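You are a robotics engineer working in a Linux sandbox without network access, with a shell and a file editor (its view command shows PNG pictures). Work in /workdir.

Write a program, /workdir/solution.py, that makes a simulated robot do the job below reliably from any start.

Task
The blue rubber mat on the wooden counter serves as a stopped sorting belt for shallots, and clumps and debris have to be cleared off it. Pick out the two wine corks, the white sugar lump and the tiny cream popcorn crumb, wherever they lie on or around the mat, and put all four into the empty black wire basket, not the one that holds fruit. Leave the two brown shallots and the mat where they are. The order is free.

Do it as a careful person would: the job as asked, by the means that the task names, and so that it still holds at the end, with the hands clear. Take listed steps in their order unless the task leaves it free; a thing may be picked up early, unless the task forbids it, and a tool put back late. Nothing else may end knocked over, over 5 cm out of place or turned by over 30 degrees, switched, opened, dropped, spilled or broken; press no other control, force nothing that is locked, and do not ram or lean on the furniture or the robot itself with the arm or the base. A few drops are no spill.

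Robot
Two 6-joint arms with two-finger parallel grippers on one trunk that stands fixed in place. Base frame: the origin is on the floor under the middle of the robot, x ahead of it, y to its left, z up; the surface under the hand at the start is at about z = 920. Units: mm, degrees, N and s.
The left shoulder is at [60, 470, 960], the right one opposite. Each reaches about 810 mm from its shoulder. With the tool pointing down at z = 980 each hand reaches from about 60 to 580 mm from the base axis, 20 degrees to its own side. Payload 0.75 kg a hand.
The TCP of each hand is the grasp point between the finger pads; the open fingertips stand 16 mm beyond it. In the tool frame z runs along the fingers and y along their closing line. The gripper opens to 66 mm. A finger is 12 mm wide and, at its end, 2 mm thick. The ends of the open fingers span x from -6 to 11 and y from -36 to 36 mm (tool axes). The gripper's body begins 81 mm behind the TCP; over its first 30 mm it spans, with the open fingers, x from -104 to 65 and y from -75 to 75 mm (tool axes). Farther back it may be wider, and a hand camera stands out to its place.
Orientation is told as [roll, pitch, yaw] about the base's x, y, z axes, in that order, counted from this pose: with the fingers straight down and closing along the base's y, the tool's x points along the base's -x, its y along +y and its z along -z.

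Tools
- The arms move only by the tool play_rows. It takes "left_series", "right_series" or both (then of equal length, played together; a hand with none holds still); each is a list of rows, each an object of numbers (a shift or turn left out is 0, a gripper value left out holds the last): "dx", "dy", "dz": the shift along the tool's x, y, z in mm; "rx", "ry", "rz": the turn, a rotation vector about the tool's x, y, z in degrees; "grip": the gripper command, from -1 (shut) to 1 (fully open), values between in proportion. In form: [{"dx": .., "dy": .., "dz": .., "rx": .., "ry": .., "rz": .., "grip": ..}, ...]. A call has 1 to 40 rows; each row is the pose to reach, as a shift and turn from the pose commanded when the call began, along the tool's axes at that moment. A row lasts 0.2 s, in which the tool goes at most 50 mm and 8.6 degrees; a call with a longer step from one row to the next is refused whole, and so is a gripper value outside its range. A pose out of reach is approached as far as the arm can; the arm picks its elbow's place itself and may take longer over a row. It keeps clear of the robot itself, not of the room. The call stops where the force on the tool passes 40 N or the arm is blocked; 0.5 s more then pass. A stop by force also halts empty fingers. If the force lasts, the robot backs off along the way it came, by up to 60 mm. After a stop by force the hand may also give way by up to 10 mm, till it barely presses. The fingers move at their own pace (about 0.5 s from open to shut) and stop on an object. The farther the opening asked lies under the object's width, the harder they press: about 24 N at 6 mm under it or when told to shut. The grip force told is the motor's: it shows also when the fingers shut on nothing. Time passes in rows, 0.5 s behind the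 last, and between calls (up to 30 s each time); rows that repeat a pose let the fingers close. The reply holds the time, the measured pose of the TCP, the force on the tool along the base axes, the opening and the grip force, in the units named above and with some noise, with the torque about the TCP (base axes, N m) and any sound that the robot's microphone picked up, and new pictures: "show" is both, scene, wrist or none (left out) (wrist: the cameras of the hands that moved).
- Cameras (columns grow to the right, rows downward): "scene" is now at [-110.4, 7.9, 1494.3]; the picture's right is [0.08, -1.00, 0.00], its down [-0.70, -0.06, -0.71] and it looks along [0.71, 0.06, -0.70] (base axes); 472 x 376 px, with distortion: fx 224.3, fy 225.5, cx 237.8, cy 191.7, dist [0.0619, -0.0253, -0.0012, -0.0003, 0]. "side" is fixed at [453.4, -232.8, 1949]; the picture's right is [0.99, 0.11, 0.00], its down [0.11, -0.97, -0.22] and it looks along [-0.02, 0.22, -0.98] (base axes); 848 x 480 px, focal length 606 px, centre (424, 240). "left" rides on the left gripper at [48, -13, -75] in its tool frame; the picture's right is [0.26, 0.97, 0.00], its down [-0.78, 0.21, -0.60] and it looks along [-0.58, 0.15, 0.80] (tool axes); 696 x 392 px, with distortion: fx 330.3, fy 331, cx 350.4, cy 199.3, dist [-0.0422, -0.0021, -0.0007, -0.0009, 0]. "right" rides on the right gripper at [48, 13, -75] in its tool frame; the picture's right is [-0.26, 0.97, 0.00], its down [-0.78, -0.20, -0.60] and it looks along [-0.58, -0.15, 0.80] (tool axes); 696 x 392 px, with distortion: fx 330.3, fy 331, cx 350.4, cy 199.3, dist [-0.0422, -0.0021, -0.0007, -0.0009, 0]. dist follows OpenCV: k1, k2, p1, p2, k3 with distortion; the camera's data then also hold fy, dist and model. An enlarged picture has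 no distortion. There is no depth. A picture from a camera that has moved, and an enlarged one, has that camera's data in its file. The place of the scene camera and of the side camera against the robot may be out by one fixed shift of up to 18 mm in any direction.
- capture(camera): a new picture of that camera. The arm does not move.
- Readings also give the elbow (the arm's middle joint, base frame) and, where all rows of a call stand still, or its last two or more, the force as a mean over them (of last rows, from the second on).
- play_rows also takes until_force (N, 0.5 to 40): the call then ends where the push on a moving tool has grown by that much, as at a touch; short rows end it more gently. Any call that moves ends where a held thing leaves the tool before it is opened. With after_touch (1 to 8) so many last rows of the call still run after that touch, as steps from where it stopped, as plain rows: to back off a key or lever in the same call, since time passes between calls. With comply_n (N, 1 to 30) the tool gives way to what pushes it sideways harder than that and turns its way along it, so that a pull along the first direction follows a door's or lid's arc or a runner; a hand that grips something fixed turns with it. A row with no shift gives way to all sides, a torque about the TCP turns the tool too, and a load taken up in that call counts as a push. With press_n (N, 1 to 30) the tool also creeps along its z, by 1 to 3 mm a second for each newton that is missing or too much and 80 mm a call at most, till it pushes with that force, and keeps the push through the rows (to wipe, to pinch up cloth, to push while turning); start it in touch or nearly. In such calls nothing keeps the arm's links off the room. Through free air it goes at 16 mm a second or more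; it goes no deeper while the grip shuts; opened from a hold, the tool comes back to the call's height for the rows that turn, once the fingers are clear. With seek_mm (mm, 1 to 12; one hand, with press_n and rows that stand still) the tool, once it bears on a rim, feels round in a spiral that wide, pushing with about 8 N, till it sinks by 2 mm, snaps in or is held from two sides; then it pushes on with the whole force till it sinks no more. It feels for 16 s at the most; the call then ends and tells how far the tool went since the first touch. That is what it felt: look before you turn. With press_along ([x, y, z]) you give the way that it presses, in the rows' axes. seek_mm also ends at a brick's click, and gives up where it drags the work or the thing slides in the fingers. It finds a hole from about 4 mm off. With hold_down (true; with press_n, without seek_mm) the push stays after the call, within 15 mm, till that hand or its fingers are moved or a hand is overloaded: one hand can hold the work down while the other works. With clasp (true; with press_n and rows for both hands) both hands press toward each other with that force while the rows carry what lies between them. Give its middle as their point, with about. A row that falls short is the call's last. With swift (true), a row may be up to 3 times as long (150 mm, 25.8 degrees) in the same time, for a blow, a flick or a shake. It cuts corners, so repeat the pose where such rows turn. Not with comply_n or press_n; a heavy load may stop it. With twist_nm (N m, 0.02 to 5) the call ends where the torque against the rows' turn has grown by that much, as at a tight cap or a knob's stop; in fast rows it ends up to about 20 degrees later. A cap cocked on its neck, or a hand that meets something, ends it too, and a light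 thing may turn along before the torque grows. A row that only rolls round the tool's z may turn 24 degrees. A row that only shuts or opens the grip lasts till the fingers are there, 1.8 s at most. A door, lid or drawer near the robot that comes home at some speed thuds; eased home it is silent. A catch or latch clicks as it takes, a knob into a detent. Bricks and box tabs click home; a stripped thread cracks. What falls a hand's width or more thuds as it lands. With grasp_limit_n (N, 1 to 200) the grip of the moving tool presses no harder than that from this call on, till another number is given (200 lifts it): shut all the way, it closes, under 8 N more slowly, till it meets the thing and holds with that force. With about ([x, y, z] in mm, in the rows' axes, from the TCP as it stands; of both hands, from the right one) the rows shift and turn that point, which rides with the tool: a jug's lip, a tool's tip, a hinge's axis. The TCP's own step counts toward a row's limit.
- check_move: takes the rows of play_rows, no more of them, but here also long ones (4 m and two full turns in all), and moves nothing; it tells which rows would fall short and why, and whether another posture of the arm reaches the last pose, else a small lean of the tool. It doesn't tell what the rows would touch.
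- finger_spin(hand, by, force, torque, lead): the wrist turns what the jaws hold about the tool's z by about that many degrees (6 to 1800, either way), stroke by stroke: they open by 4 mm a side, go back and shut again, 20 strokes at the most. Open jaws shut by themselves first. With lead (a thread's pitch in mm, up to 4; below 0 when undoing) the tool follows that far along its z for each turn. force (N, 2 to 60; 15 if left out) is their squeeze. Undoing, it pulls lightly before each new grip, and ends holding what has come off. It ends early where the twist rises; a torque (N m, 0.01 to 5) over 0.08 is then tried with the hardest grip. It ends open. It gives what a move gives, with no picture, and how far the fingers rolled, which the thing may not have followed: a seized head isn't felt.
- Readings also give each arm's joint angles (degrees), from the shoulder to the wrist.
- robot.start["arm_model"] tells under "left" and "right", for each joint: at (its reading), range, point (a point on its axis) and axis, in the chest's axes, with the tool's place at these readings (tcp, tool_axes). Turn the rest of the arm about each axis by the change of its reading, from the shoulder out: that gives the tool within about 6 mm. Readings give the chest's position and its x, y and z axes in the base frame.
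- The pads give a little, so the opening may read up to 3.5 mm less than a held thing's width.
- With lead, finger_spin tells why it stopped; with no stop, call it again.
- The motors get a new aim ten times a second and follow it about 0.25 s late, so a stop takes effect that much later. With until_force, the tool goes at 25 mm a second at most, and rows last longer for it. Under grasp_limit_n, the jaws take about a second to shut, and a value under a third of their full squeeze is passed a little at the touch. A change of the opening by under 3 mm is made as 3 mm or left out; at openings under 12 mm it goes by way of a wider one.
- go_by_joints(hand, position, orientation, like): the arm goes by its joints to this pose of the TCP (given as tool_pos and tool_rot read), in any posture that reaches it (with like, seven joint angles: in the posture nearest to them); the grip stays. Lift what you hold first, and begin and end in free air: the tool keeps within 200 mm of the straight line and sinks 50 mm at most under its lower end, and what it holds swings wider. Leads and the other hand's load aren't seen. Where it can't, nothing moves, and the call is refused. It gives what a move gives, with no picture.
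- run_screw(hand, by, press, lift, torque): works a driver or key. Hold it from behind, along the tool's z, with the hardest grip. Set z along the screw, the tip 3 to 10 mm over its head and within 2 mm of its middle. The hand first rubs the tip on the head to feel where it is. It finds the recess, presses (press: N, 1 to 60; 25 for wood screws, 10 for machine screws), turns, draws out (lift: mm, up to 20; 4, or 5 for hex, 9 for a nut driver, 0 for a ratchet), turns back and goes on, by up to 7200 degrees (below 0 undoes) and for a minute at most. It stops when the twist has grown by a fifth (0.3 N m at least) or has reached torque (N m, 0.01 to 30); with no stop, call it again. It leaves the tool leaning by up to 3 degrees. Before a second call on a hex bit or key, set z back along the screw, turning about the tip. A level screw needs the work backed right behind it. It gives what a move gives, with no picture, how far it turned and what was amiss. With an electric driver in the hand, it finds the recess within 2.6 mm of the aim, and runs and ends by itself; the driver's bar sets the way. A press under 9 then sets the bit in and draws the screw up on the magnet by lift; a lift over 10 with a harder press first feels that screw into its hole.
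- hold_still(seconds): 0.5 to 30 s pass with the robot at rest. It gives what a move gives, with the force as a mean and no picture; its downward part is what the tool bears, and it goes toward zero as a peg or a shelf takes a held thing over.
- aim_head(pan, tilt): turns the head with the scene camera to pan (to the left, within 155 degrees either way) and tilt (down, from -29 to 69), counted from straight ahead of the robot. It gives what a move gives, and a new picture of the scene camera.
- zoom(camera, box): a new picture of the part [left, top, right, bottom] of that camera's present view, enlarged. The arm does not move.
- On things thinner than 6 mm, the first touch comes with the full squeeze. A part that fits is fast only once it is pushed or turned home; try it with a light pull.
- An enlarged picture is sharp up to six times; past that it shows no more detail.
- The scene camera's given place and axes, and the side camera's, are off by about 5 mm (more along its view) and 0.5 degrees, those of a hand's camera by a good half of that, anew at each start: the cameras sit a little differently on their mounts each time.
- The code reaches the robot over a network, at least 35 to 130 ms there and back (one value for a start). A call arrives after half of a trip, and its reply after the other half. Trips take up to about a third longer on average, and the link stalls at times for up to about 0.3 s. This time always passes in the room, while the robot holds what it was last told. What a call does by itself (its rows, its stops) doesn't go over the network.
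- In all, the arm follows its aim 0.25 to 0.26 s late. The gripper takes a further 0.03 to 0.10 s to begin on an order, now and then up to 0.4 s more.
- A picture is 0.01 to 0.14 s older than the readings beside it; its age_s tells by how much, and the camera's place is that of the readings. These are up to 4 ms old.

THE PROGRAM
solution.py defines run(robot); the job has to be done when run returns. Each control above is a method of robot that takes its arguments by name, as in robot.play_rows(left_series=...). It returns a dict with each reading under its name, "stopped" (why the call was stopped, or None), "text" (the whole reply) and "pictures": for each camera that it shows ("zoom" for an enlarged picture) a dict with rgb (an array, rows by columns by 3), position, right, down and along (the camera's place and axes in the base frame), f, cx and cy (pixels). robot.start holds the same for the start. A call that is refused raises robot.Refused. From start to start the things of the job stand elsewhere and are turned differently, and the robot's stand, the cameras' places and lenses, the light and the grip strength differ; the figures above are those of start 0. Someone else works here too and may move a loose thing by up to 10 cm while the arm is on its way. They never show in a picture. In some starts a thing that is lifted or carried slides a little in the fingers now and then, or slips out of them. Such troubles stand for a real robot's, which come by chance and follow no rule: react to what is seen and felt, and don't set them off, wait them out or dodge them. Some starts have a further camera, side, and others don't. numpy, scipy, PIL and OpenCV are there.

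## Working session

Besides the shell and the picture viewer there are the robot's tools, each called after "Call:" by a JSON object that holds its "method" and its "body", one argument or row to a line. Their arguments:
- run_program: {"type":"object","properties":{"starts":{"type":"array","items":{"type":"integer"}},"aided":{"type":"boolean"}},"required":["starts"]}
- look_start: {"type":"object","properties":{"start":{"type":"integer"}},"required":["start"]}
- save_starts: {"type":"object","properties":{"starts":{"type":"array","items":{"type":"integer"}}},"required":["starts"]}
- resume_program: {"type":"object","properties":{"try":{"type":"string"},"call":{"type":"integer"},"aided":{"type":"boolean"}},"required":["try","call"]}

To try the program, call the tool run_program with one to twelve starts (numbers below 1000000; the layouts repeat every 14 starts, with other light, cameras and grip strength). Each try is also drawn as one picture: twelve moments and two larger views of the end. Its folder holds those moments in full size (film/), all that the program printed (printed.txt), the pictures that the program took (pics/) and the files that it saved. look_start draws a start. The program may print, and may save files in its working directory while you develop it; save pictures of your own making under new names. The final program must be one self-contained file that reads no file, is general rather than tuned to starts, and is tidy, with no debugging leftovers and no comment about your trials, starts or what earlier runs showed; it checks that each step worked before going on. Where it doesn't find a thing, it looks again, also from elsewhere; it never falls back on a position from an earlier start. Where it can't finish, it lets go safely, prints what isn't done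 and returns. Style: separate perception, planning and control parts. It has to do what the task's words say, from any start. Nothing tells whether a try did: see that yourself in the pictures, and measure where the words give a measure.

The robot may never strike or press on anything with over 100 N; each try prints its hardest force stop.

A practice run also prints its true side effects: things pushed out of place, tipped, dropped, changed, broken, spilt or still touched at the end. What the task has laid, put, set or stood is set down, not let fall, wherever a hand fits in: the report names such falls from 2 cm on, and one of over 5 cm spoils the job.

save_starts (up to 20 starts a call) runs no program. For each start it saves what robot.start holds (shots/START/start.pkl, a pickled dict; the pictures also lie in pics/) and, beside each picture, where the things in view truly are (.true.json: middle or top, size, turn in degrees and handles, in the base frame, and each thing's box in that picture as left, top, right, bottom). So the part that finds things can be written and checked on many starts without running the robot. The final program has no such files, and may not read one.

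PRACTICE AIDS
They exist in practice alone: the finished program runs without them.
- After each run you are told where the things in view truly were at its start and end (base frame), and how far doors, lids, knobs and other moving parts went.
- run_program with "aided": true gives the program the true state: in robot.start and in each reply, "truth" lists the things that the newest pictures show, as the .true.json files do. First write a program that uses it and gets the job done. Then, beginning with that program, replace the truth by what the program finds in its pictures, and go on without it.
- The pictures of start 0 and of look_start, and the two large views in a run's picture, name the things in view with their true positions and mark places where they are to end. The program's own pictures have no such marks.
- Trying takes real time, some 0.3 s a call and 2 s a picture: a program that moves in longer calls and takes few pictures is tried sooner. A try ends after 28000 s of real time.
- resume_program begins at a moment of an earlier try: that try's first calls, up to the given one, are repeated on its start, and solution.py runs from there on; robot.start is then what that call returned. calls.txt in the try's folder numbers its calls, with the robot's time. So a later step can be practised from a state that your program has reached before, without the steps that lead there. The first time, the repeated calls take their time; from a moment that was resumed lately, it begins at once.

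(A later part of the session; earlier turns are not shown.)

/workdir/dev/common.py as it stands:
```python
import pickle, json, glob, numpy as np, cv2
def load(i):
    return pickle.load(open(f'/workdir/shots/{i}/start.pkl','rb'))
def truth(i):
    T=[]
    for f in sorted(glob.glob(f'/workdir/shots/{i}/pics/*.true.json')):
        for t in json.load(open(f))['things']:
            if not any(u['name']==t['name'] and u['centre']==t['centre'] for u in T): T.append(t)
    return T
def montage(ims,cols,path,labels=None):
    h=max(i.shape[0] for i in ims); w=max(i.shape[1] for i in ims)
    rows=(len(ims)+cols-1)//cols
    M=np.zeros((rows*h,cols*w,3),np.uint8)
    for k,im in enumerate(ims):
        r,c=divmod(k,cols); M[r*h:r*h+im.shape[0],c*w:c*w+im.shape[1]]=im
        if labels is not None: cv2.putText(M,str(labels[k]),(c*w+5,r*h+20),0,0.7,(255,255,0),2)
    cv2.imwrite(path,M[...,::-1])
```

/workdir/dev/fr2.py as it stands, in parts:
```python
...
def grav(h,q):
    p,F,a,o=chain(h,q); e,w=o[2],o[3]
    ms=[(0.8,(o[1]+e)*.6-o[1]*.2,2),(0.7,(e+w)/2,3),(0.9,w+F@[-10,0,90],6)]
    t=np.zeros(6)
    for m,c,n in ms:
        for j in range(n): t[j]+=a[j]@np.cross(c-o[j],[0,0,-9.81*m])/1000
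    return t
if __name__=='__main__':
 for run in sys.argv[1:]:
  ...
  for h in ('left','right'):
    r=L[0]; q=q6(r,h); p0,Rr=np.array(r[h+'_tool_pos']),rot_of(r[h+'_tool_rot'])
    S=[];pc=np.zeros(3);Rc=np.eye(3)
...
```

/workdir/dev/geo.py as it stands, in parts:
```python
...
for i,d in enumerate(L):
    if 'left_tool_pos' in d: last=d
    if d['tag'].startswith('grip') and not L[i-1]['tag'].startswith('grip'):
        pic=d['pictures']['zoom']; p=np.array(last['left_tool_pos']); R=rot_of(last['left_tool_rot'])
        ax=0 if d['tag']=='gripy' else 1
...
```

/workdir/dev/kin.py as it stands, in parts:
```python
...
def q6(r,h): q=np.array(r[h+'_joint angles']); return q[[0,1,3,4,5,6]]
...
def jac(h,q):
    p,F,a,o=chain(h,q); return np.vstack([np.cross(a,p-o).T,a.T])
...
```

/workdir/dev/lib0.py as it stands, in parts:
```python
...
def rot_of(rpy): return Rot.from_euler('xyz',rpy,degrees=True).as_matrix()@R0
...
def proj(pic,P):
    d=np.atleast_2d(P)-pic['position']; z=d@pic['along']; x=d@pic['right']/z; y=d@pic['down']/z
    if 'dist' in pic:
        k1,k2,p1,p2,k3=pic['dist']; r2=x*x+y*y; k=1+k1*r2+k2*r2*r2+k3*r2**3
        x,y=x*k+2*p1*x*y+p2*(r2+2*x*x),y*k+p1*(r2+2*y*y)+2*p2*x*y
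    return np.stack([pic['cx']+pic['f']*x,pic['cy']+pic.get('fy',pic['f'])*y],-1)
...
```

View /workdir/view/a.png

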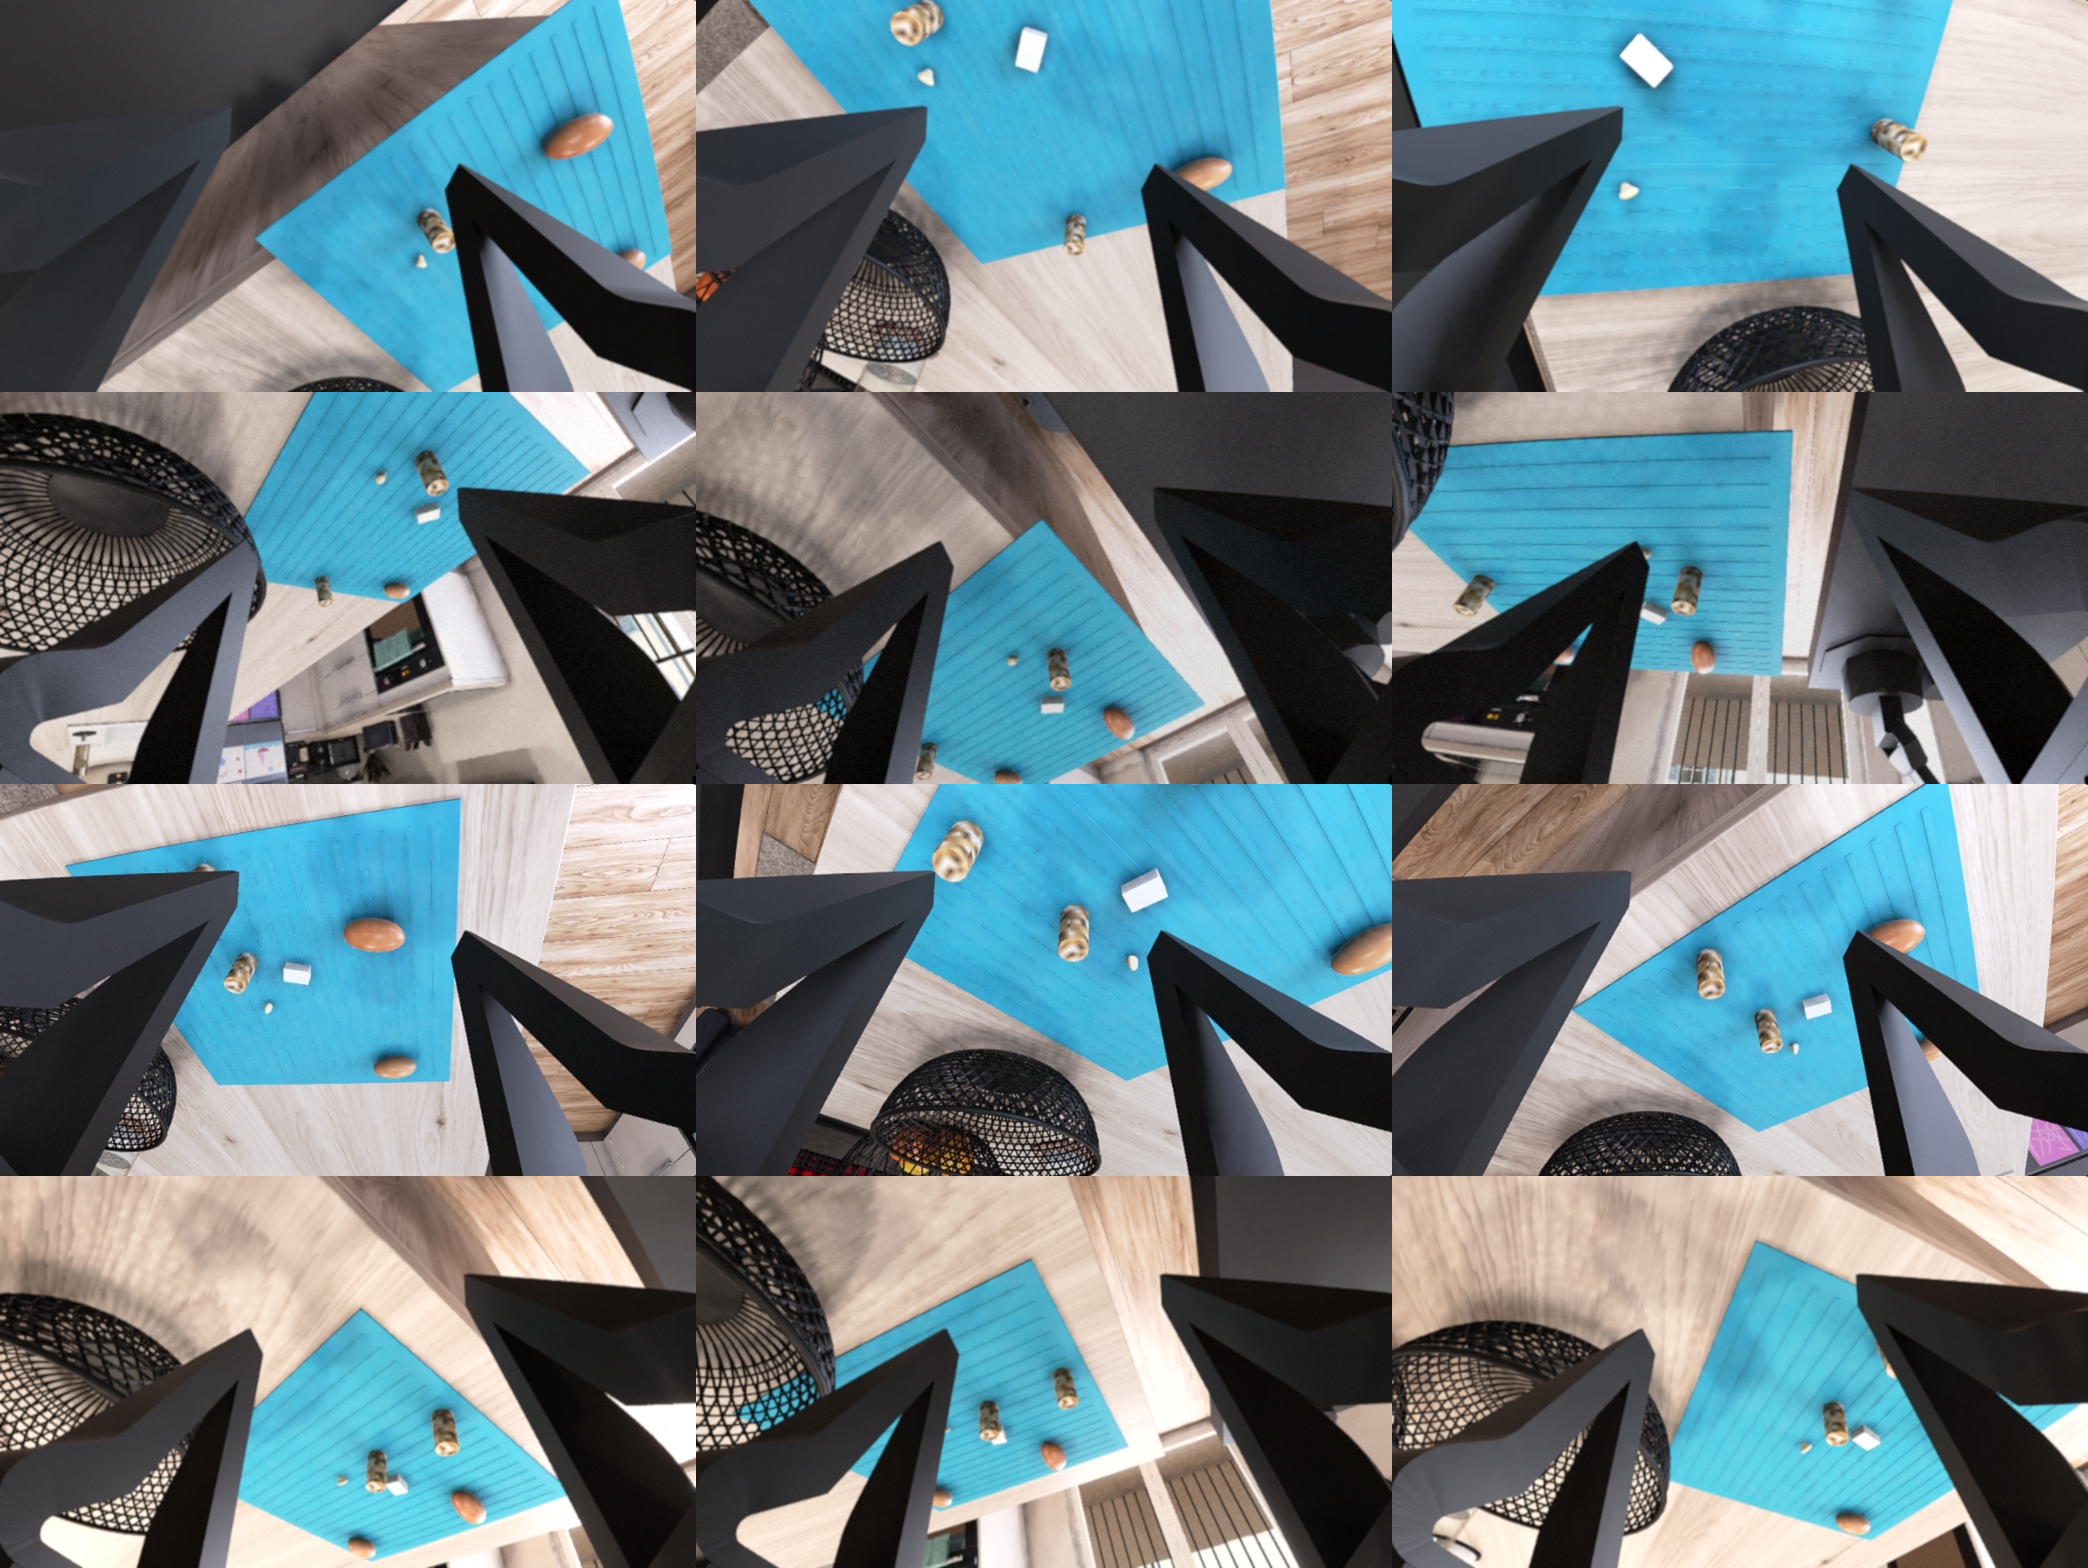

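View /workdir/view/b.png

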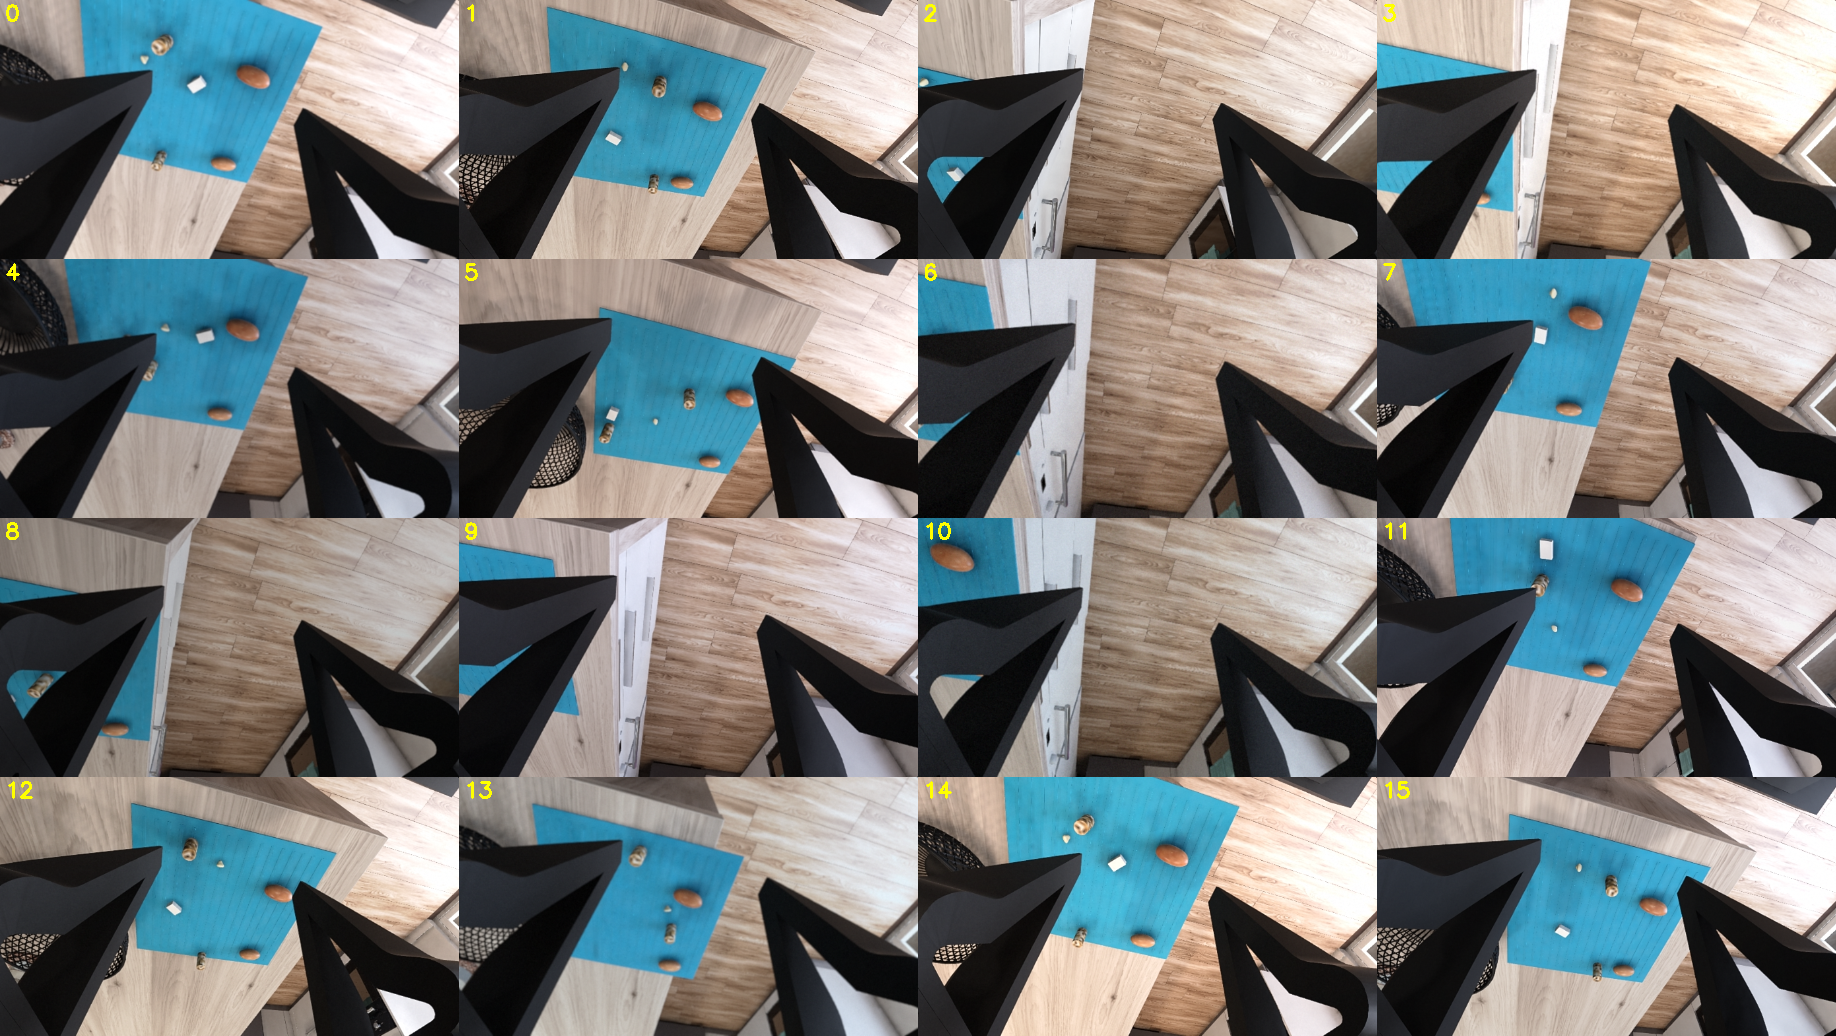

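```bash
cd /workdir/dev; cat > edge.py <<'E'
from common import *
from kin import *
from scipy.optimize import least_squares
from scipy import ndimage as ndi
def norm_pts(pic,uv):
    K=np.array([[pic['f'],0,pic['cx']],[0,pic.get('fy',pic['f']),pic['cy']],[0,0,1]])
    return cv2.undistortPoints(np.asarray(uv,np.float64).reshape(-1,1,2),K,np.array(pic.get('dist',np.zeros(5)))).reshape(-1,2)
def camR(pic):
    U,_,V=np.linalg.svd(np.stack([pic['right'],pic['down'],pic['along']],1)); return U@V
def blue(rgb):
    f=rgb.astype(np.float32); return (f[...,2]+f[...,1])/2-f[...,0]
def edge_points(pic,off=0.0):
    rgb=pic['rgb']; f=cv2.GaussianBlur(rgb.astype(np.float32),(0,0),0.8); b=blue(f); lum=f.mean(2)
    m=(b>35)&(b>0.25*lum)
    n,lab,st,_=cv2.connectedComponentsWithStats(m.astype(np.uint8))
    m=np.isin(lab,[i for i in range(1,n) if st[i,4]>600]).astype(np.uint8)
    cs,_=cv2.findContours(m,cv2.RETR_EXTERNAL,cv2.CHAIN_APPROX_NONE)
    out=[]
    H,W=m.shape
    for c in cs:
        c=c[:,0].astype(float); N=len(c)
        if N<60: continue
        i=np.arange(0,N,4); k=10
        win=c[(i[:,None]+np.arange(-k,k+1))%N]; mid=win.mean(1); t=win[:,-1]-win[:,0]; t/=np.linalg.norm(t,axis=1)[:,None]+1e-9
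        nn=np.stack([-t[:,1],t[:,0]],1)
        ok=abs(((win-mid[:,None])*nn[:,None]).sum(2)).max(1)<1.3
        ok&=(mid[:,0]>7)&(mid[:,0]<W-8)&(mid[:,1]>7)&(mid[:,1]<H-8)
        mid,nn=mid[ok],nn[ok]
        if not len(mid): continue
        s=np.arange(-6,6.01,.25); P=mid[:,None]+s[:,None]*nn[:,None]
        pb=ndi.map_coordinates(b,[P[...,1],P[...,0]],order=1); pl=ndi.map_coordinates(lum,[P[...,1],P[...,0]],order=1)
        bi,bo=pb[:,:6].mean(1),pb[:,-6:].mean(1)
        ok=(bi>35)&(bo<5)&(pl[:,-6:].mean(1)>0.55*pl[:,:6].mean(1))
        fr=np.clip((pb-bo[:,None])/(bi-bo+1e-6)[:,None],0,1); e=fr.sum(1)*.25-6.125
        out.append(np.c_[(mid+e[:,None]*nn+off)[ok],nn[ok]])
    return np.vstack(out) if out else np.zeros((0,4))
def edge_res(xy,C,R,mat,side=None):
    d=np.c_[xy,np.ones(len(xy))]@R.T; t=(923-C[2])/np.minimum(d[:,2],-1e-3); P=C[:2]+d[:,:2]*t[:,None]-mat[:2]
    D=np.stack([P[:,0],P[:,1],-P[:,0],-P[:,1]],1)-180
    if side is None: return D.argmax(1),D.max(1)
    N=np.array([[1,0,0],[0,1,0],[-1,0,0],[0,-1,0.]])[side]; A=np.r_[mat[:2],923]+N*180; T=np.cross([0,0,1],N)
    n=np.cross(A-C,T)@R; n/=np.linalg.norm(n[:,:2],axis=1)[:,None]
    return (n[:,:2]*xy).sum(1)+n[:,2]
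def fit_pose(pic,mat,sig=(20,4),off=0.):
    E=edge_points(pic,off); xy=norm_pts(pic,E[:,:2]) if len(E) else np.zeros((0,2)); C0=pic['position']; Rc=camR(pic)
    def pose(x): return C0+x[:3],Rot.from_rotvec(x[3:],degrees=True).as_matrix()@Rc
    x=np.zeros(6)
    for gate,sc in ((70,10),(25,3),(8,1),(4,.7)):
        side,D=edge_res(xy,*pose(x),mat); ok=abs(D)<gate
        s=least_squares(lambda x:np.r_[edge_res(xy[ok],*pose(x),mat,side[ok])*pic['f'],x[:3]/sig[0],x[3:]/sig[1]],x,loss='soft_l1',f_scale=sc); x=s.x
    cov=np.linalg.inv(s.jac.T@s.jac)
    return dict(x=x,pose=pose(x),xy=xy[ok],side=side[ok],rms=s.fun[:-6].std(),sd=np.sqrt(np.diag(cov)),n=np.bincount(side[ok],minlength=4),E=E,ok=ok)
MATS={0:np.array([420,175.]),9:np.array([550,92.])}
if __name__=='__main__':
  np.set_printoptions(precision=1,suppress=True,linewidth=200)
  for s in (0,9):
    L=pickle.load(open(f'../runs/004_start{s}/log.pkl','rb')); out=[]
    for d in L:
        if 'left_tool_pos' in d: last=d
        if d['tag']=='mat':
            f=fit_pose(d['pictures']['zoom'],MATS[s]); print('scene',f['x'],f['rms'],f['sd'],f['n'])
        if d['tag']=='cal':
            h,pic=list(d['pictures'].items())[0]; f=fit_pose(pic,MATS[s]); q=q6(last,h)
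            p,R=np.array(last[h+'_tool_pos']),rot_of(last[h+'_tool_rot']); C,Rc=f['pose']; dR=Rc@camR(pic).T
            tcp=C+dR@(p-pic['position'])
            out.append(dict(h=h,q=q,p=p,R=R,pic={k:v for k,v in pic.items() if k!='rgb'},f=f))
            if s==0 and f['sd'].max()<1.2: print(h[0],q,'dTCP',R.T@(tcp-p),'rot(tool)',R.T@f['x'][3:],'rms %.2f'%f['rms'],f['n'])
    pickle.dump(out,open(f'cal{s}.pkl','wb'))
E
python3 edge.py
```

```text
scene [  7.7  -4.4 -10.6  -0.1  -0.2  -0.2] 0.14583219140352902 [0.7 2.3 1.6 0.2 0.1 0.1] [42 38 37 40]
l [ 44.9 -21.2  97.8   0.5  98.3  18.9] dTCP [ 2.2 -1.7  5.4] rot(tool) [ 2.7 -0.2 -2.5] rms 0.18 [40 38 56 19]
l [ 44.9 -21.2  97.3   0.5  99.4  18.9] dTCP [ 2.3 -1.9  5.4] rot(tool) [ 2.7 -0.2 -2.4] rms 0.17 [40 40 53 18]
l [ 43.6 -21.2  97.    0.6 100.   17.9] dTCP [ 2.2 -1.4  5.6] rot(tool) [ 2.7 -0.2 -2.4] rms 0.19 [42 49 58 18]
l [65.4 -2.2 81.9 -9.3 92.4 16.2] dTCP [ 2.2 -1.3  5. ] rot(tool) [ 2.5 -0.2 -2.7] rms 0.14 [27 42  4 37]
l [ 65.4  10.4  62.4  -1.8 117.4  57.7] dTCP [3.4 1.3 5. ] rot(tool) [ 2.   1.6 -1.6] rms 0.20 [44 28 53 21]
l [ 65.5  10.5  62.4  -1.8 117.7  57.8] dTCP [3.6 1.1 5. ] rot(tool) [ 2.   1.6 -1.6] rms 0.20 [44 28 51 23]
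l [ 65.5  10.4  62.3  -1.8 118.8  57.8] dTCP [3.4 1.1 5. ] rot(tool) [ 2.   1.6 -1.6] rms 0.18 [45 31 53 19]
l [ 73.8 -13.3  99.5 -10.7  94.8  17.6] dTCP [ 3.2 -2.6  6. ] rot(tool) [ 2.5 -0.1 -2.5] rms 0.12 [16 55 70 45]
l [ 74.  -13.3  99.5 -11.   94.5  17.9] dTCP [ 3.4 -2.6  6.2] rot(tool) [ 2.5 -0.1 -2.5] rms 0.13 [16 55 68 45]
l [ 74.7 -13.3  99.9 -11.   94.3  18.6] dTCP [ 3.3 -2.8  6.1] rot(tool) [ 2.5 -0.  -2.6] rms 0.12 [17 55 67 44]
scene [12.6 -0.3 -1.4 -0.4  0.1  0.1] 0.11682776401136684 [0.6 2.4 1.3 0.1 0.1 0.1] [46 39 73 42]
```

```bash
cd /workdir/dev; cat > model.py <<'E'
from edge import *
from fr2 import grav
np.set_printoptions(precision=2,suppress=True,linewidth=220)
import sys
def build(D,h):
    for d in D:
        d['J']=jac(h,d['q']); d['g']=grav(h,d['q']); d['Rc']=camR(d['pic'])
    pq=None; sg=np.zeros(6)
    for d in D:
        if pq is not None:
            dq=d['q']-pq; sg=np.where(abs(dq)>.25,np.sign(dq),sg)
        d['sg']=sg; pq=d['q']
def twist(d,x):
    dq=x[0:6]+x[6:12]*d['g']+x[12:18]*np.tanh(d['g']/0.02)+x[18:24]*d['sg']+x[33:39]*np.sin(np.radians(d['q']))+x[39:45]*np.cos(np.radians(d['q']))
    t=d['J']@np.radians(dq); t[:3]+=x[30:33]; return t
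def campose(d,x):
    t=twist(d,x); dR=Rot.from_rotvec(t[3:]).as_matrix(); R=dR@d['R']
    C=d['p']+t[:3]+dR@(d['pic']['position']-d['p'])+R@x[24:27]
    return C,Rot.from_rotvec(R@x[27:30],degrees=True).as_matrix()@dR@d['Rc']
def fit(D,mat,sig):
    act=sig>0
    def res(y):
        x=np.zeros(len(sig)); x[act]=y
        return np.r_[np.concatenate([edge_res(d['f']['xy'][::3],*campose(d,x),mat,d['f']['side'][::3])*330 for d in D]),.3*y/sig[act]]
    s=least_squares(res,np.zeros(act.sum()),loss='soft_l1',f_scale=1); x=np.zeros(len(sig)); x[act]=s.x
    return x,np.sqrt(np.mean(s.fun[:-act.sum()]**2))
if __name__=='__main__':
  for s in (0,9):
    A=pickle.load(open(f'cal{s}.pkl','rb'))
    for h in ('left','right'):
        D=[d for d in A if d['h']==h]; build(D,h); D=[d for d in D if len(d['f']['xy'])>20]
        print('==',s,h)
        for name,use in (('off',''),('off+grav','g'),('+gsign','gs'),('+dir','gd'),('all','gsd'),('sin','gc'),('all+sin','gsdc')):
            sig=np.r_[[3]*6,np.array([0,.3,.3,3,3,10])*('g' in use),np.array([0,0,0,1,1,1])*('s' in use),np.ones(6)*('d' in use),[3]*3,[.3]*3,[.01]*3,np.ones(12)*('c' in use)]
            x,r=fit(D,MATS[s],sig); print(name,'rms %.2f'%r,'off',x[:6],'g',x[7:12],'gs',x[15:18],'dir',x[18:24],'cam',x[24:30], x[33:] if 'c' in use else '')
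E
time python3 model.py
```

```text
== 0 left
off rms 3.12 off [-0.7  -0.46  0.38  2.55 -0.9   2.11] g [0. 0. 0. 0. 0.] gs [0. 0. 0.] dir [0. 0. 0. 0. 0. 0.] cam [-0.06  2.53  5.44 -0.05  0.03 -0.01] 
off+grav rms 3.12 off [-0.74 -0.9   1.13  2.56 -1.26  2.07] g [ 0.04 -0.04 -0.13 -0.32  3.15] gs [0. 0. 0.] dir [0. 0. 0. 0. 0. 0.] cam [-0.16  2.37  3.92 -0.05  0.07 -0.05] 
+gsign rms 3.13 off [-0.73 -0.9   1.12  2.56 -1.27  2.03] g [ 0.04 -0.04 -0.19 -0.27 -3.24] gs [ 0.01 -0.01  0.14] dir [0. 0. 0. 0. 0. 0.] cam [-0.15  2.31  3.91 -0.05  0.07 -0.09] 
+dir rms 3.13 off [-0.76 -0.95  1.09  2.58 -1.28  2.01] g [ 0.04 -0.02 -0.23 -0.32  1.17] gs [0. 0. 0.] dir [ 0.03 -0.   -0.   -0.    0.    0.01] cam [-0.08  2.32  3.87 -0.06  0.07 -0.08] 
all rms 3.13 off [-0.77 -0.96  1.13  2.58 -1.3   1.98] g [  0.04  -0.02  -0.22  -0.29 -13.42] gs [-0.   -0.01  0.33] dir [ 0.03 -0.   -0.   -0.    0.    0.  ] cam [-0.07  2.31  3.79 -0.06  0.07 -0.1 ] 
sin rms 3.13 off [-0.85 -1.92  2.07  2.66 -0.84  1.84] g [ 0.35 -0.34 -1.13 -0.49 -4.13] gs [0. 0. 0.] dir [0. 0. 0. 0. 0. 0.] cam [-0.05  2.34  5.18 -0.1   0.15 -0.01] [ 0.26 -1.77  0.03 -0.68 -0.16  0.02 -0.21 -0.59 -0.02 -0.07  0.39  0.23]
all+sin rms 3.13 off [-0.78 -1.81  1.76  2.19 -0.64  1.86] g [  0.29  -0.25  -1.11  -0.59 -18.2 ] gs [-0.01  0.01  0.33] dir [ 0.   -0.01 -0.01  0.    0.    0.03] cam [-0.14  2.37  5.27 -0.1   0.16  0.01] [ 0.22 -1.41  0.   -0.78 -0.36 -0.01 -0.27 -0.47 -0.04  0.39  0.43  0.25]
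== 0 right
off rms 0.47 off [ 0.68  0.16 -0.42 -1.33 -1.74 -0.3 ] g [0. 0. 0. 0. 0.] gs [0. 0. 0.] dir [0. 0. 0. 0. 0. 0.] cam [ 0.29 -0.07 -2.15  0.25 -0.15 -0.42] 
off+grav rms 0.49 off [ 0.77 -0.48  0.26 -1.3  -1.87 -0.29] g [ 0.05 -0.08  0.17 -0.11  0.65] gs [0. 0. 0.] dir [0. 0. 0. 0. 0. 0.] cam [ 0.11  0.51 -2.17  0.32 -0.11 -0.35] 
+gsign rms 0.51 off [ 0.8  -0.48  0.08 -1.29 -4.73 -0.15] g [  0.05  -0.04   0.31  -0.2  -58.79] gs [-0.03  2.91  1.33] dir [0. 0. 0. 0. 0. 0.] cam [ 0.31  0.46 -2.2   0.32 -0.1  -0.47] 
+dir rms 0.49 off [ 0.77 -0.51  0.2  -1.3  -1.91 -0.27] g [ 0.05 -0.05  0.11 -0.14  0.7 ] gs [0. 0. 0.] dir [ 0.01  0.   -0.   -0.01  0.01 -0.  ] cam [ 0.1   0.55 -2.22  0.32 -0.09 -0.36] 
all rms 0.50 off [ 0.8  -0.49  0.07 -1.29 -5.41 -0.14] g [  0.05  -0.02   0.23  -0.22 -57.82] gs [-0.03  3.55  1.3 ] dir [ 0.01  0.   -0.   -0.    0.01  0.  ] cam [ 0.29  0.5  -2.27  0.32 -0.09 -0.47] 
sin rms 0.56 off [-0.07  1.09 -1.94 -0.48 -1.49  0.98] g [-0.16  0.48  0.35 -1.16  4.57] gs [0. 0. 0.] dir [0. 0. 0. 0. 0. 0.] cam [ 0.77 -0.14 -3.01  0.31 -0.12 -1.55] [ 1.25  0.89 -0.27  0.5   0.28  0.21 -0.22 -0.38  0.1  -0.72  0.32  0.05]
all+sin rms 0.59 off [-0.01  2.25 -2.72 -1.05 -4.93  1.82] g [ -0.16   0.45   0.16  -1.6  -77.61] gs [-0.04  4.3   1.86] dir [ 0.   -0.02 -0.01 -0.01  0.01 -0.03] cam [ 1.33 -0.53 -2.94  0.32 -0.08 -2.2 ] [ 1.29  0.59  0.4   0.28 -0.37  0.18 -0.29 -1.47  0.54 -0.11  0.65 -0.09]
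== 9 left
off rms 30.55 off [-0.84 -0.31  0.16  2.33 -0.11  2.79] g [0. 0. 0. 0. 0.] gs [0. 0. 0.] dir [0. 0. 0. 0. 0. 0.] cam [-3.03  6.83  1.92  0.38 -0.15  6.35] 
off+grav rms 30.47 off [-0.85 -0.82  1.51  2.34 -0.57 -1.12] g [ 0.04 -0.21 -0.01 -0.07 -2.46] gs [0. 0. 0.] dir [0. 0. 0. 0. 0. 0.] cam [-3.61  3.66  0.65  0.36 -0.15  2.44] 
+gsign rms 30.38 off [-0.88 -0.85  1.54  2.37 -0.6  -1.52] g [ 0.05 -0.21  0.15 -0.23 22.08] gs [-0.03  0.02 -0.54] dir [0. 0. 0. 0. 0. 0.] cam [-3.58  3.22  0.46  0.35 -0.16  2.06] 
+dir rms 30.40 off [-0.86 -0.83  1.4   2.34 -0.55 -3.08] g [ 0.04 -0.19 -0.04 -0.07 -2.2 ] gs [0. 0. 0.] dir [ 0.03 -0.02 -0.02  0.   -0.    0.03] cam [-3.83  2.04  0.91  0.35 -0.15  0.5 ] 
all rms 30.33 off [-0.89 -0.84  1.41  2.36 -0.57 -3.11] g [ 0.05 -0.19  0.11 -0.23 10.64] gs [-0.03  0.02 -0.28] dir [ 0.02 -0.02 -0.02  0.   -0.    0.03] cam [-3.75  1.9   0.7   0.34 -0.17  0.49] 
sin rms 29.82 off [-2.81 -3.12  6.44  2.01 -0.68 -3.48] g [  0.94  -1.53   1.01  -0.4  -11.33] gs [0. 0. 0.] dir [0. 0. 0. 0. 0. 0.] cam [-3.49  1.38 -2.56  0.36 -0.29  0.14] [ 1.58 -5.81  0.31  1.34 -0.15  0.2   1.11 -1.93  0.26  0.38  0.57 -0.05]
all+sin rms 29.67 off [-2.58 -3.59  8.46  1.55 -0.72 -3.48] g [ 1.16 -2.02  0.34 -0.74 12.52] gs [-0.03  0.01 -0.55] dir [ 0.   -0.03 -0.03 -0.01 -0.   -0.01] cam [-3.25  1.26 -2.72  0.36 -0.25  0.14] [ 1.39 -7.27  0.13  0.71 -0.05  0.19  0.91 -2.57  0.1   0.89  1.01 -0.08]
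== 9 right
off rms 0.72 off [ 0.97  0.31 -0.25 -2.54 -0.07  2.04] g [0. 0. 0. 0. 0.] gs [0. 0. 0.] dir [0. 0. 0. 0. 0. 0.] cam [ 0.57 -1.53 -0.94  0.28 -0.04 -0.7 ] 
off+grav rms 0.72 off [ 0.96  0.53 -0.33 -2.54 -0.05  1.48] g [-0.01  0.02 -0.28 -0.35 -1.57] gs [0. 0. 0.] dir [0. 0. 0. 0. 0. 0.] cam [ 0.67 -1.05 -2.61  0.27 -0.05 -0.14] 
+gsign rms 0.72 off [ 0.96  0.54 -0.25 -2.55 -0.11  1.44] g [-0.01  0.   -0.3  -0.35  3.92] gs [ 0.    0.05 -0.12] dir [0. 0. 0. 0. 0. 0.] cam [ 0.66 -1.01 -2.66  0.27 -0.05 -0.09] 
+dir rms 0.72 off [ 0.97  0.52 -0.15 -2.55 -0.08  1.54] g [-0.01 -0.02 -0.31 -0.31 -2.49] gs [0. 0. 0.] dir [ 0.   -0.01  0.   -0.    0.    0.  ] cam [ 0.69 -1.12 -2.68  0.27 -0.06 -0.19] 
all rms 0.72 off [ 0.97  0.52 -0.01 -2.55 -0.18  1.48] g [-0.01 -0.05 -0.36 -0.3   8.5 ] gs [ 0.    0.07 -0.25] dir [ 0.   -0.01  0.   -0.    0.01  0.01] cam [ 0.67 -1.07 -2.75  0.27 -0.05 -0.13] 
sin rms 0.70 off [ 1.47 -0.06  0.9  -2.25 -0.46  1.36] g [ 0.18 -0.37 -1.54 -0.32 -4.71] gs [0. 0. 0.] dir [0. 0. 0. 0. 0. 0.] cam [ 1.04 -1.02 -3.67  0.27  0.03  0.07] [-0.31 -1.    0.19 -0.84  0.38  0.1  -0.41 -0.23 -0.12 -0.3   0.04 -0.09]
all+sin rms 0.70 off [ 1.43 -0.22  1.12 -2.27 -0.54  1.39] g [ 0.2  -0.39 -1.34 -0.32 12.17] gs [ 0.   -0.03 -0.38] dir [-0.   -0.    0.   -0.    0.01 -0.02] cam [ 0.93 -1.   -3.86  0.27  0.02  0.06] [-0.26 -1.16  0.15 -0.64  0.45  0.14 -0.4  -0.23 -0.12 -0.29  0.03 -0.12]
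real	1m41.575s
user	2m25.125s
sys	0m0.231s
```

```bash
cd /workdir/dev; export OMP_NUM_THREADS=1 OPENBLAS_NUM_THREADS=1; cat > model2.py <<'E'
from model import *
for s in (0,9):
    A=pickle.load(open(f'cal{s}.pkl','rb'))
    for h in ('left','right'):
        D=[d for d in A if d['h']==h]; build(D,h); D=[d for d in D if len(d['f']['xy'])>20 and d['f']['rms']<.5]
        print('==',s,h,len(D))
        for name,use in (('off',''),('off+grav','g'),('all','gsd')):
            sig=np.r_[[3]*6,np.array([0,.3,.3,3,3,10])*('g' in use),np.array([0,0,0,1,1,1])*('s' in use),np.ones(6)*('d' in use),[3]*3,[.3]*3,[.01]*3,np.ones(12)*('c' in use)]
            x,r=fit(D,MATS[s],sig); print(name,'rms %.2f'%r,'off',x[:6],'g',x[7:12],'gs',x[15:18],'dir',x[18:24],'cam',x[24:30], x[33:] if 'c' in use else '')
            print(np.array([np.median(abs(edge_res(d['f']['xy'],*campose(d,x),MATS[s],d['f']['side'])))*330 for d in D]))
E
time python3 model2.py
```

```text
== 0 left 37
off rms 0.34 off [-0.71 -0.46  0.37  2.56 -0.9   2.13] g [0. 0. 0. 0. 0.] gs [0. 0. 0.] dir [0. 0. 0. 0. 0. 0.] cam [-0.04  2.57  5.45 -0.04  0.03  0.02] 
[0.26 0.25 0.21 0.35 0.27 0.19 0.06 0.41 0.24 0.31 0.26 0.29 0.09 0.16 0.11 0.14 0.3  0.2  0.14 0.39 0.31 0.14 0.29 0.18 0.24 0.23 0.51 0.15 0.22 0.18 0.42 0.16 0.3  0.37 0.31 0.14 0.19]
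off+grav rms 0.33 off [-0.74 -0.9   1.12  2.56 -1.26  2.09] g [ 0.04 -0.04 -0.14 -0.32  3.22] gs [0. 0. 0.] dir [0. 0. 0. 0. 0. 0.] cam [-0.15  2.4   3.92 -0.05  0.07 -0.03] 
[0.43 0.26 0.1  0.22 0.17 0.2  0.1  0.17 0.19 0.33 0.16 0.17 0.18 0.45 0.1  0.15 0.27 0.17 0.18 0.16 0.18 0.18 0.3  0.21 0.22 0.27 0.39 0.12 0.2  0.18 0.12 0.13 0.3  0.37 0.28 0.13 0.21]
all rms 0.33 off [-0.76 -0.95  1.13  2.58 -1.32  1.95] g [  0.04  -0.02  -0.28  -0.3  -13.87] gs [-0.   -0.01  0.34] dir [ 0.03  0.    0.   -0.    0.01  0.  ] cam [-0.06  2.29  3.68 -0.06  0.08 -0.14] 
[0.5  0.29 0.1  0.18 0.16 0.16 0.12 0.13 0.3  0.32 0.14 0.16 0.1  0.24 0.1  0.15 0.25 0.15 0.12 0.11 0.25 0.18 0.23 0.15 0.22 0.26 0.27 0.11 0.23 0.17 0.15 0.17 0.24 0.29 0.2  0.18 0.11]
== 0 right 36
off rms 0.47 off [ 0.7   0.17 -0.42 -1.33 -1.73 -0.37] g [0. 0. 0. 0. 0.] gs [0. 0. 0.] dir [0. 0. 0. 0. 0. 0.] cam [ 0.35 -0.01 -2.14  0.25 -0.16 -0.34] 
[0.25 0.42 0.42 0.25 0.29 0.28 0.14 0.49 0.35 0.35 0.48 0.35 0.35 0.58 0.15 0.13 0.27 0.44 0.32 0.23 0.12 0.11 0.17 0.22 0.22 0.44 0.43 0.31 0.55 0.5  0.17 0.78 0.4  0.47 0.24 0.25]
off+grav rms 0.50 off [ 0.79 -0.51  0.36 -1.3  -1.88 -0.4 ] g [ 0.05 -0.1   0.16 -0.12  0.98] gs [0. 0. 0.] dir [0. 0. 0. 0. 0. 0.] cam [ 0.16  0.58 -2.26  0.31 -0.11 -0.23] 
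[0.33 0.6  0.13 0.23 0.31 0.31 0.23 0.53 0.31 0.37 0.43 0.32 0.22 0.9  0.16 0.19 0.33 0.39 0.24 0.24 0.17 0.14 0.25 0.2  0.39 0.22 0.26 0.18 0.56 0.49 0.12 0.95 0.56 0.59 0.39 0.29]
all rms 0.50 off [ 0.82 -0.51  0.23 -1.28 -5.69 -0.19] g [  0.05  -0.06   0.22  -0.2  -74.45] gs [-0.02  3.83  1.67] dir [ 0.    0.    0.   -0.    0.01 -0.01] cam [ 0.36  0.55 -2.25  0.32 -0.11 -0.41] 
[0.31 0.55 0.14 0.21 0.28 0.27 0.3  0.5  0.28 0.34 0.36 0.34 0.18 0.83 0.23 0.25 0.4  0.39 0.25 0.32 0.22 0.13 0.27 0.17 0.32 0.24 0.25 0.2  0.56 0.53 0.21 1.   0.75 0.8  0.51 0.24]
== 9 left 30
off rms 25.12 off [-0.84 -0.34  0.14  2.35 -0.06  3.25] g [0. 0. 0. 0. 0.] gs [0. 0. 0.] dir [0. 0. 0. 0. 0. 0.] cam [-2.97  7.62  2.48  0.43 -0.17  6.84] 
[0.21 0.11 0.19 0.16 0.18 0.16 0.26 0.16 0.31 0.11 0.14 0.22 0.37 0.42 0.22 0.4  0.2  0.17 0.16 0.16 0.17 0.45 0.2  0.16 0.21 0.12 0.1  0.09 0.18 0.24]
off+grav rms 25.14 off [-0.83 -0.87  0.88  2.33 -0.34 -2.37] g [ 0.04 -0.11  0.2   0.13  0.3 ] gs [0. 0. 0.] dir [0. 0. 0. 0. 0. 0.] cam [-4.16  3.12  2.77  0.4  -0.14  1.2 ] 
[0.18 0.14 0.19 0.17 0.18 0.21 0.2  0.07 0.22 0.11 0.11 0.13 0.24 0.35 0.26 0.49 0.26 0.13 0.17 0.2  0.08 0.43 0.27 0.19 0.18 0.16 0.1  0.17 0.32 0.16]
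all rms 24.98 off [-0.85 -0.79  0.73  2.34 -0.32 -3.41] g [ 0.04 -0.08  0.28 -0.02  4.54] gs [-0.02  0.01 -0.08] dir [ 0.03 -0.01 -0.02  0.01 -0.    0.02] cam [-4.08  2.11  2.52  0.37 -0.17  0.2 ] 
[0.17 0.15 0.17 0.11 0.14 0.08 0.16 0.14 0.15 0.09 0.09 0.19 0.36 0.19 0.05 0.27 0.13 0.32 0.11 0.1  0.13 0.25 0.17 0.35 0.14 0.33 0.11 0.09 0.22 0.07]
== 9 right 38
off rms 0.72 off [ 0.97  0.31 -0.25 -2.54 -0.07  2.04] g [0. 0. 0. 0. 0.] gs [0. 0. 0.] dir [0. 0. 0. 0. 0. 0.] cam [ 0.57 -1.53 -0.94  0.28 -0.04 -0.7 ] 
[0.18 0.39 0.3  0.24 0.3  0.31 0.31 0.15 0.11 0.15 0.18 0.13 0.18 0.17 0.11 0.17 0.21 0.12 0.2  0.18 0.3  0.22 0.2  0.39 0.11 0.17 0.08 0.19 0.11 0.17 0.15 0.22 0.3  0.15 0.17 0.17 0.17 0.27]
off+grav rms 0.72 off [ 0.96  0.53 -0.33 -2.54 -0.05  1.48] g [-0.01  0.02 -0.28 -0.35 -1.57] gs [0. 0. 0.] dir [0. 0. 0. 0. 0. 0.] cam [ 0.67 -1.05 -2.61  0.27 -0.05 -0.14] 
[0.18 0.36 0.17 0.15 0.31 0.28 0.33 0.15 0.1  0.1  0.11 0.13 0.16 0.15 0.09 0.19 0.15 0.09 0.22 0.16 0.29 0.1  0.12 0.29 0.11 0.18 0.13 0.21 0.13 0.18 0.14 0.19 0.2  0.14 0.12 0.15 0.19 0.25]
all rms 0.72 off [ 0.97  0.52 -0.01 -2.55 -0.18  1.48] g [-0.01 -0.05 -0.36 -0.3   8.5 ] gs [ 0.    0.07 -0.25] dir [ 0.   -0.01  0.   -0.    0.01  0.01] cam [ 0.67 -1.07 -2.75  0.27 -0.05 -0.13] 
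[0.18 0.38 0.14 0.15 0.27 0.28 0.32 0.11 0.1  0.11 0.11 0.14 0.15 0.17 0.08 0.19 0.11 0.09 0.19 0.16 0.27 0.08 0.11 0.27 0.1  0.15 0.17 0.21 0.12 0.22 0.15 0.19 0.15 0.15 0.15 0.18 0.17 0.25]
real	0m36.182s
user	0m35.916s
sys	0m0.144s
```

```bash
cd /workdir
cd dev; export OMP_NUM_THREADS=1 OPENBLAS_NUM_THREADS=1; cat > bowl.py <<'E'
from model import *
def fixed(pic,C,R):
    p=dict(pic); p['position']=C; p['right'],p['down'],p['along']=R.T; return p
L=pickle.load(open('../runs/004_start0/log.pkl','rb'))
pm=[d for d in L if d['tag']=='mat'][0]['pictures']['zoom']; pb=[d for d in L if d['tag']=='basket'][0]['pictures']['zoom']
f=fit_pose(pm,MATS[0]); pics=[fixed(pb,*f['pose'])]
sd=L[0]['pictures']['side']; f=fit_pose(sd,MATS[0],(20,.5)); print(f['x'])
L2=pickle.load(open('../runs/002_start0/log.pkl','rb')); pics.append(fixed(L2[5]['pictures']['zoom'],*f['pose']))
x=np.zeros(45); x[:6]=[0.7,0.17,-0.42,-1.33,-1.73,-0.37]; x[24:30]=[0.35,-0.01,-2.14,0.25,-0.16,-0.34]
for d in pickle.load(open('../runs/003_start0/log.pkl','rb')):
    if 'left_tool_pos' in d: last=d
    if d['tag']=='basket':
        pic=d['pictures']['right']; e=dict(q=q6(last,'right'),p=np.array(last['right_tool_pos']),R=rot_of(last['right_tool_rot']),pic=pic); build([e],'right')
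        pics.append(fixed(pic,*campose(e,x)))
pickle.dump(pics,open('bowlpics.pkl','wb'))
E
python3 bowl.py; cat > bowl2.py <<'E'
from common import *
from lib0 import *
import sys
pics=pickle.load(open('bowlpics.pkl','rb'))
prof=eval(sys.argv[1]); c=np.array([508,-125.]); a=np.linspace(0,2*np.pi,200); out=[]
for k,pic in enumerate(pics):
    s=2; im=cv2.resize((255*(pic['rgb']/255.)**.7).astype(np.uint8),None,fx=s,fy=s,interpolation=cv2.INTER_CUBIC)
    for r,z in prof:
        P=np.c_[c[0]+r*np.cos(a)*263/270,c[1]+r*np.sin(a),920+z+0*a]; ok=(P-pic['position'])@pic['along']>40
        for u in (proj(pic,P[ok])+.5)*s-.5:
            if abs(u).max()<3000: cv2.circle(im,(int(round(u[0])),int(round(u[1]))),1,(255,0,0),-1)
    out.append(im)
out=[out[0],out[1][:,400:1340],out[2][:600,450:1000],out[3][:600,450:1000],out[4][:752,200:1140],out[5][:752,200:1140]]
montage([cv2.resize(o,None,fx=.7,fy=.7) if i not in (2,3) else cv2.resize(o,None,fx=1.1,fy=1.1) for i,o in enumerate(out)],3,'../view/a.png')
E
python3 bowl2.py "[(50,3),(90,18),(110,36),(124,62),(131,85),(135,104)]"
```

```text
[  3.81 -15.55 -12.05   0.15   0.14   0.19]
```

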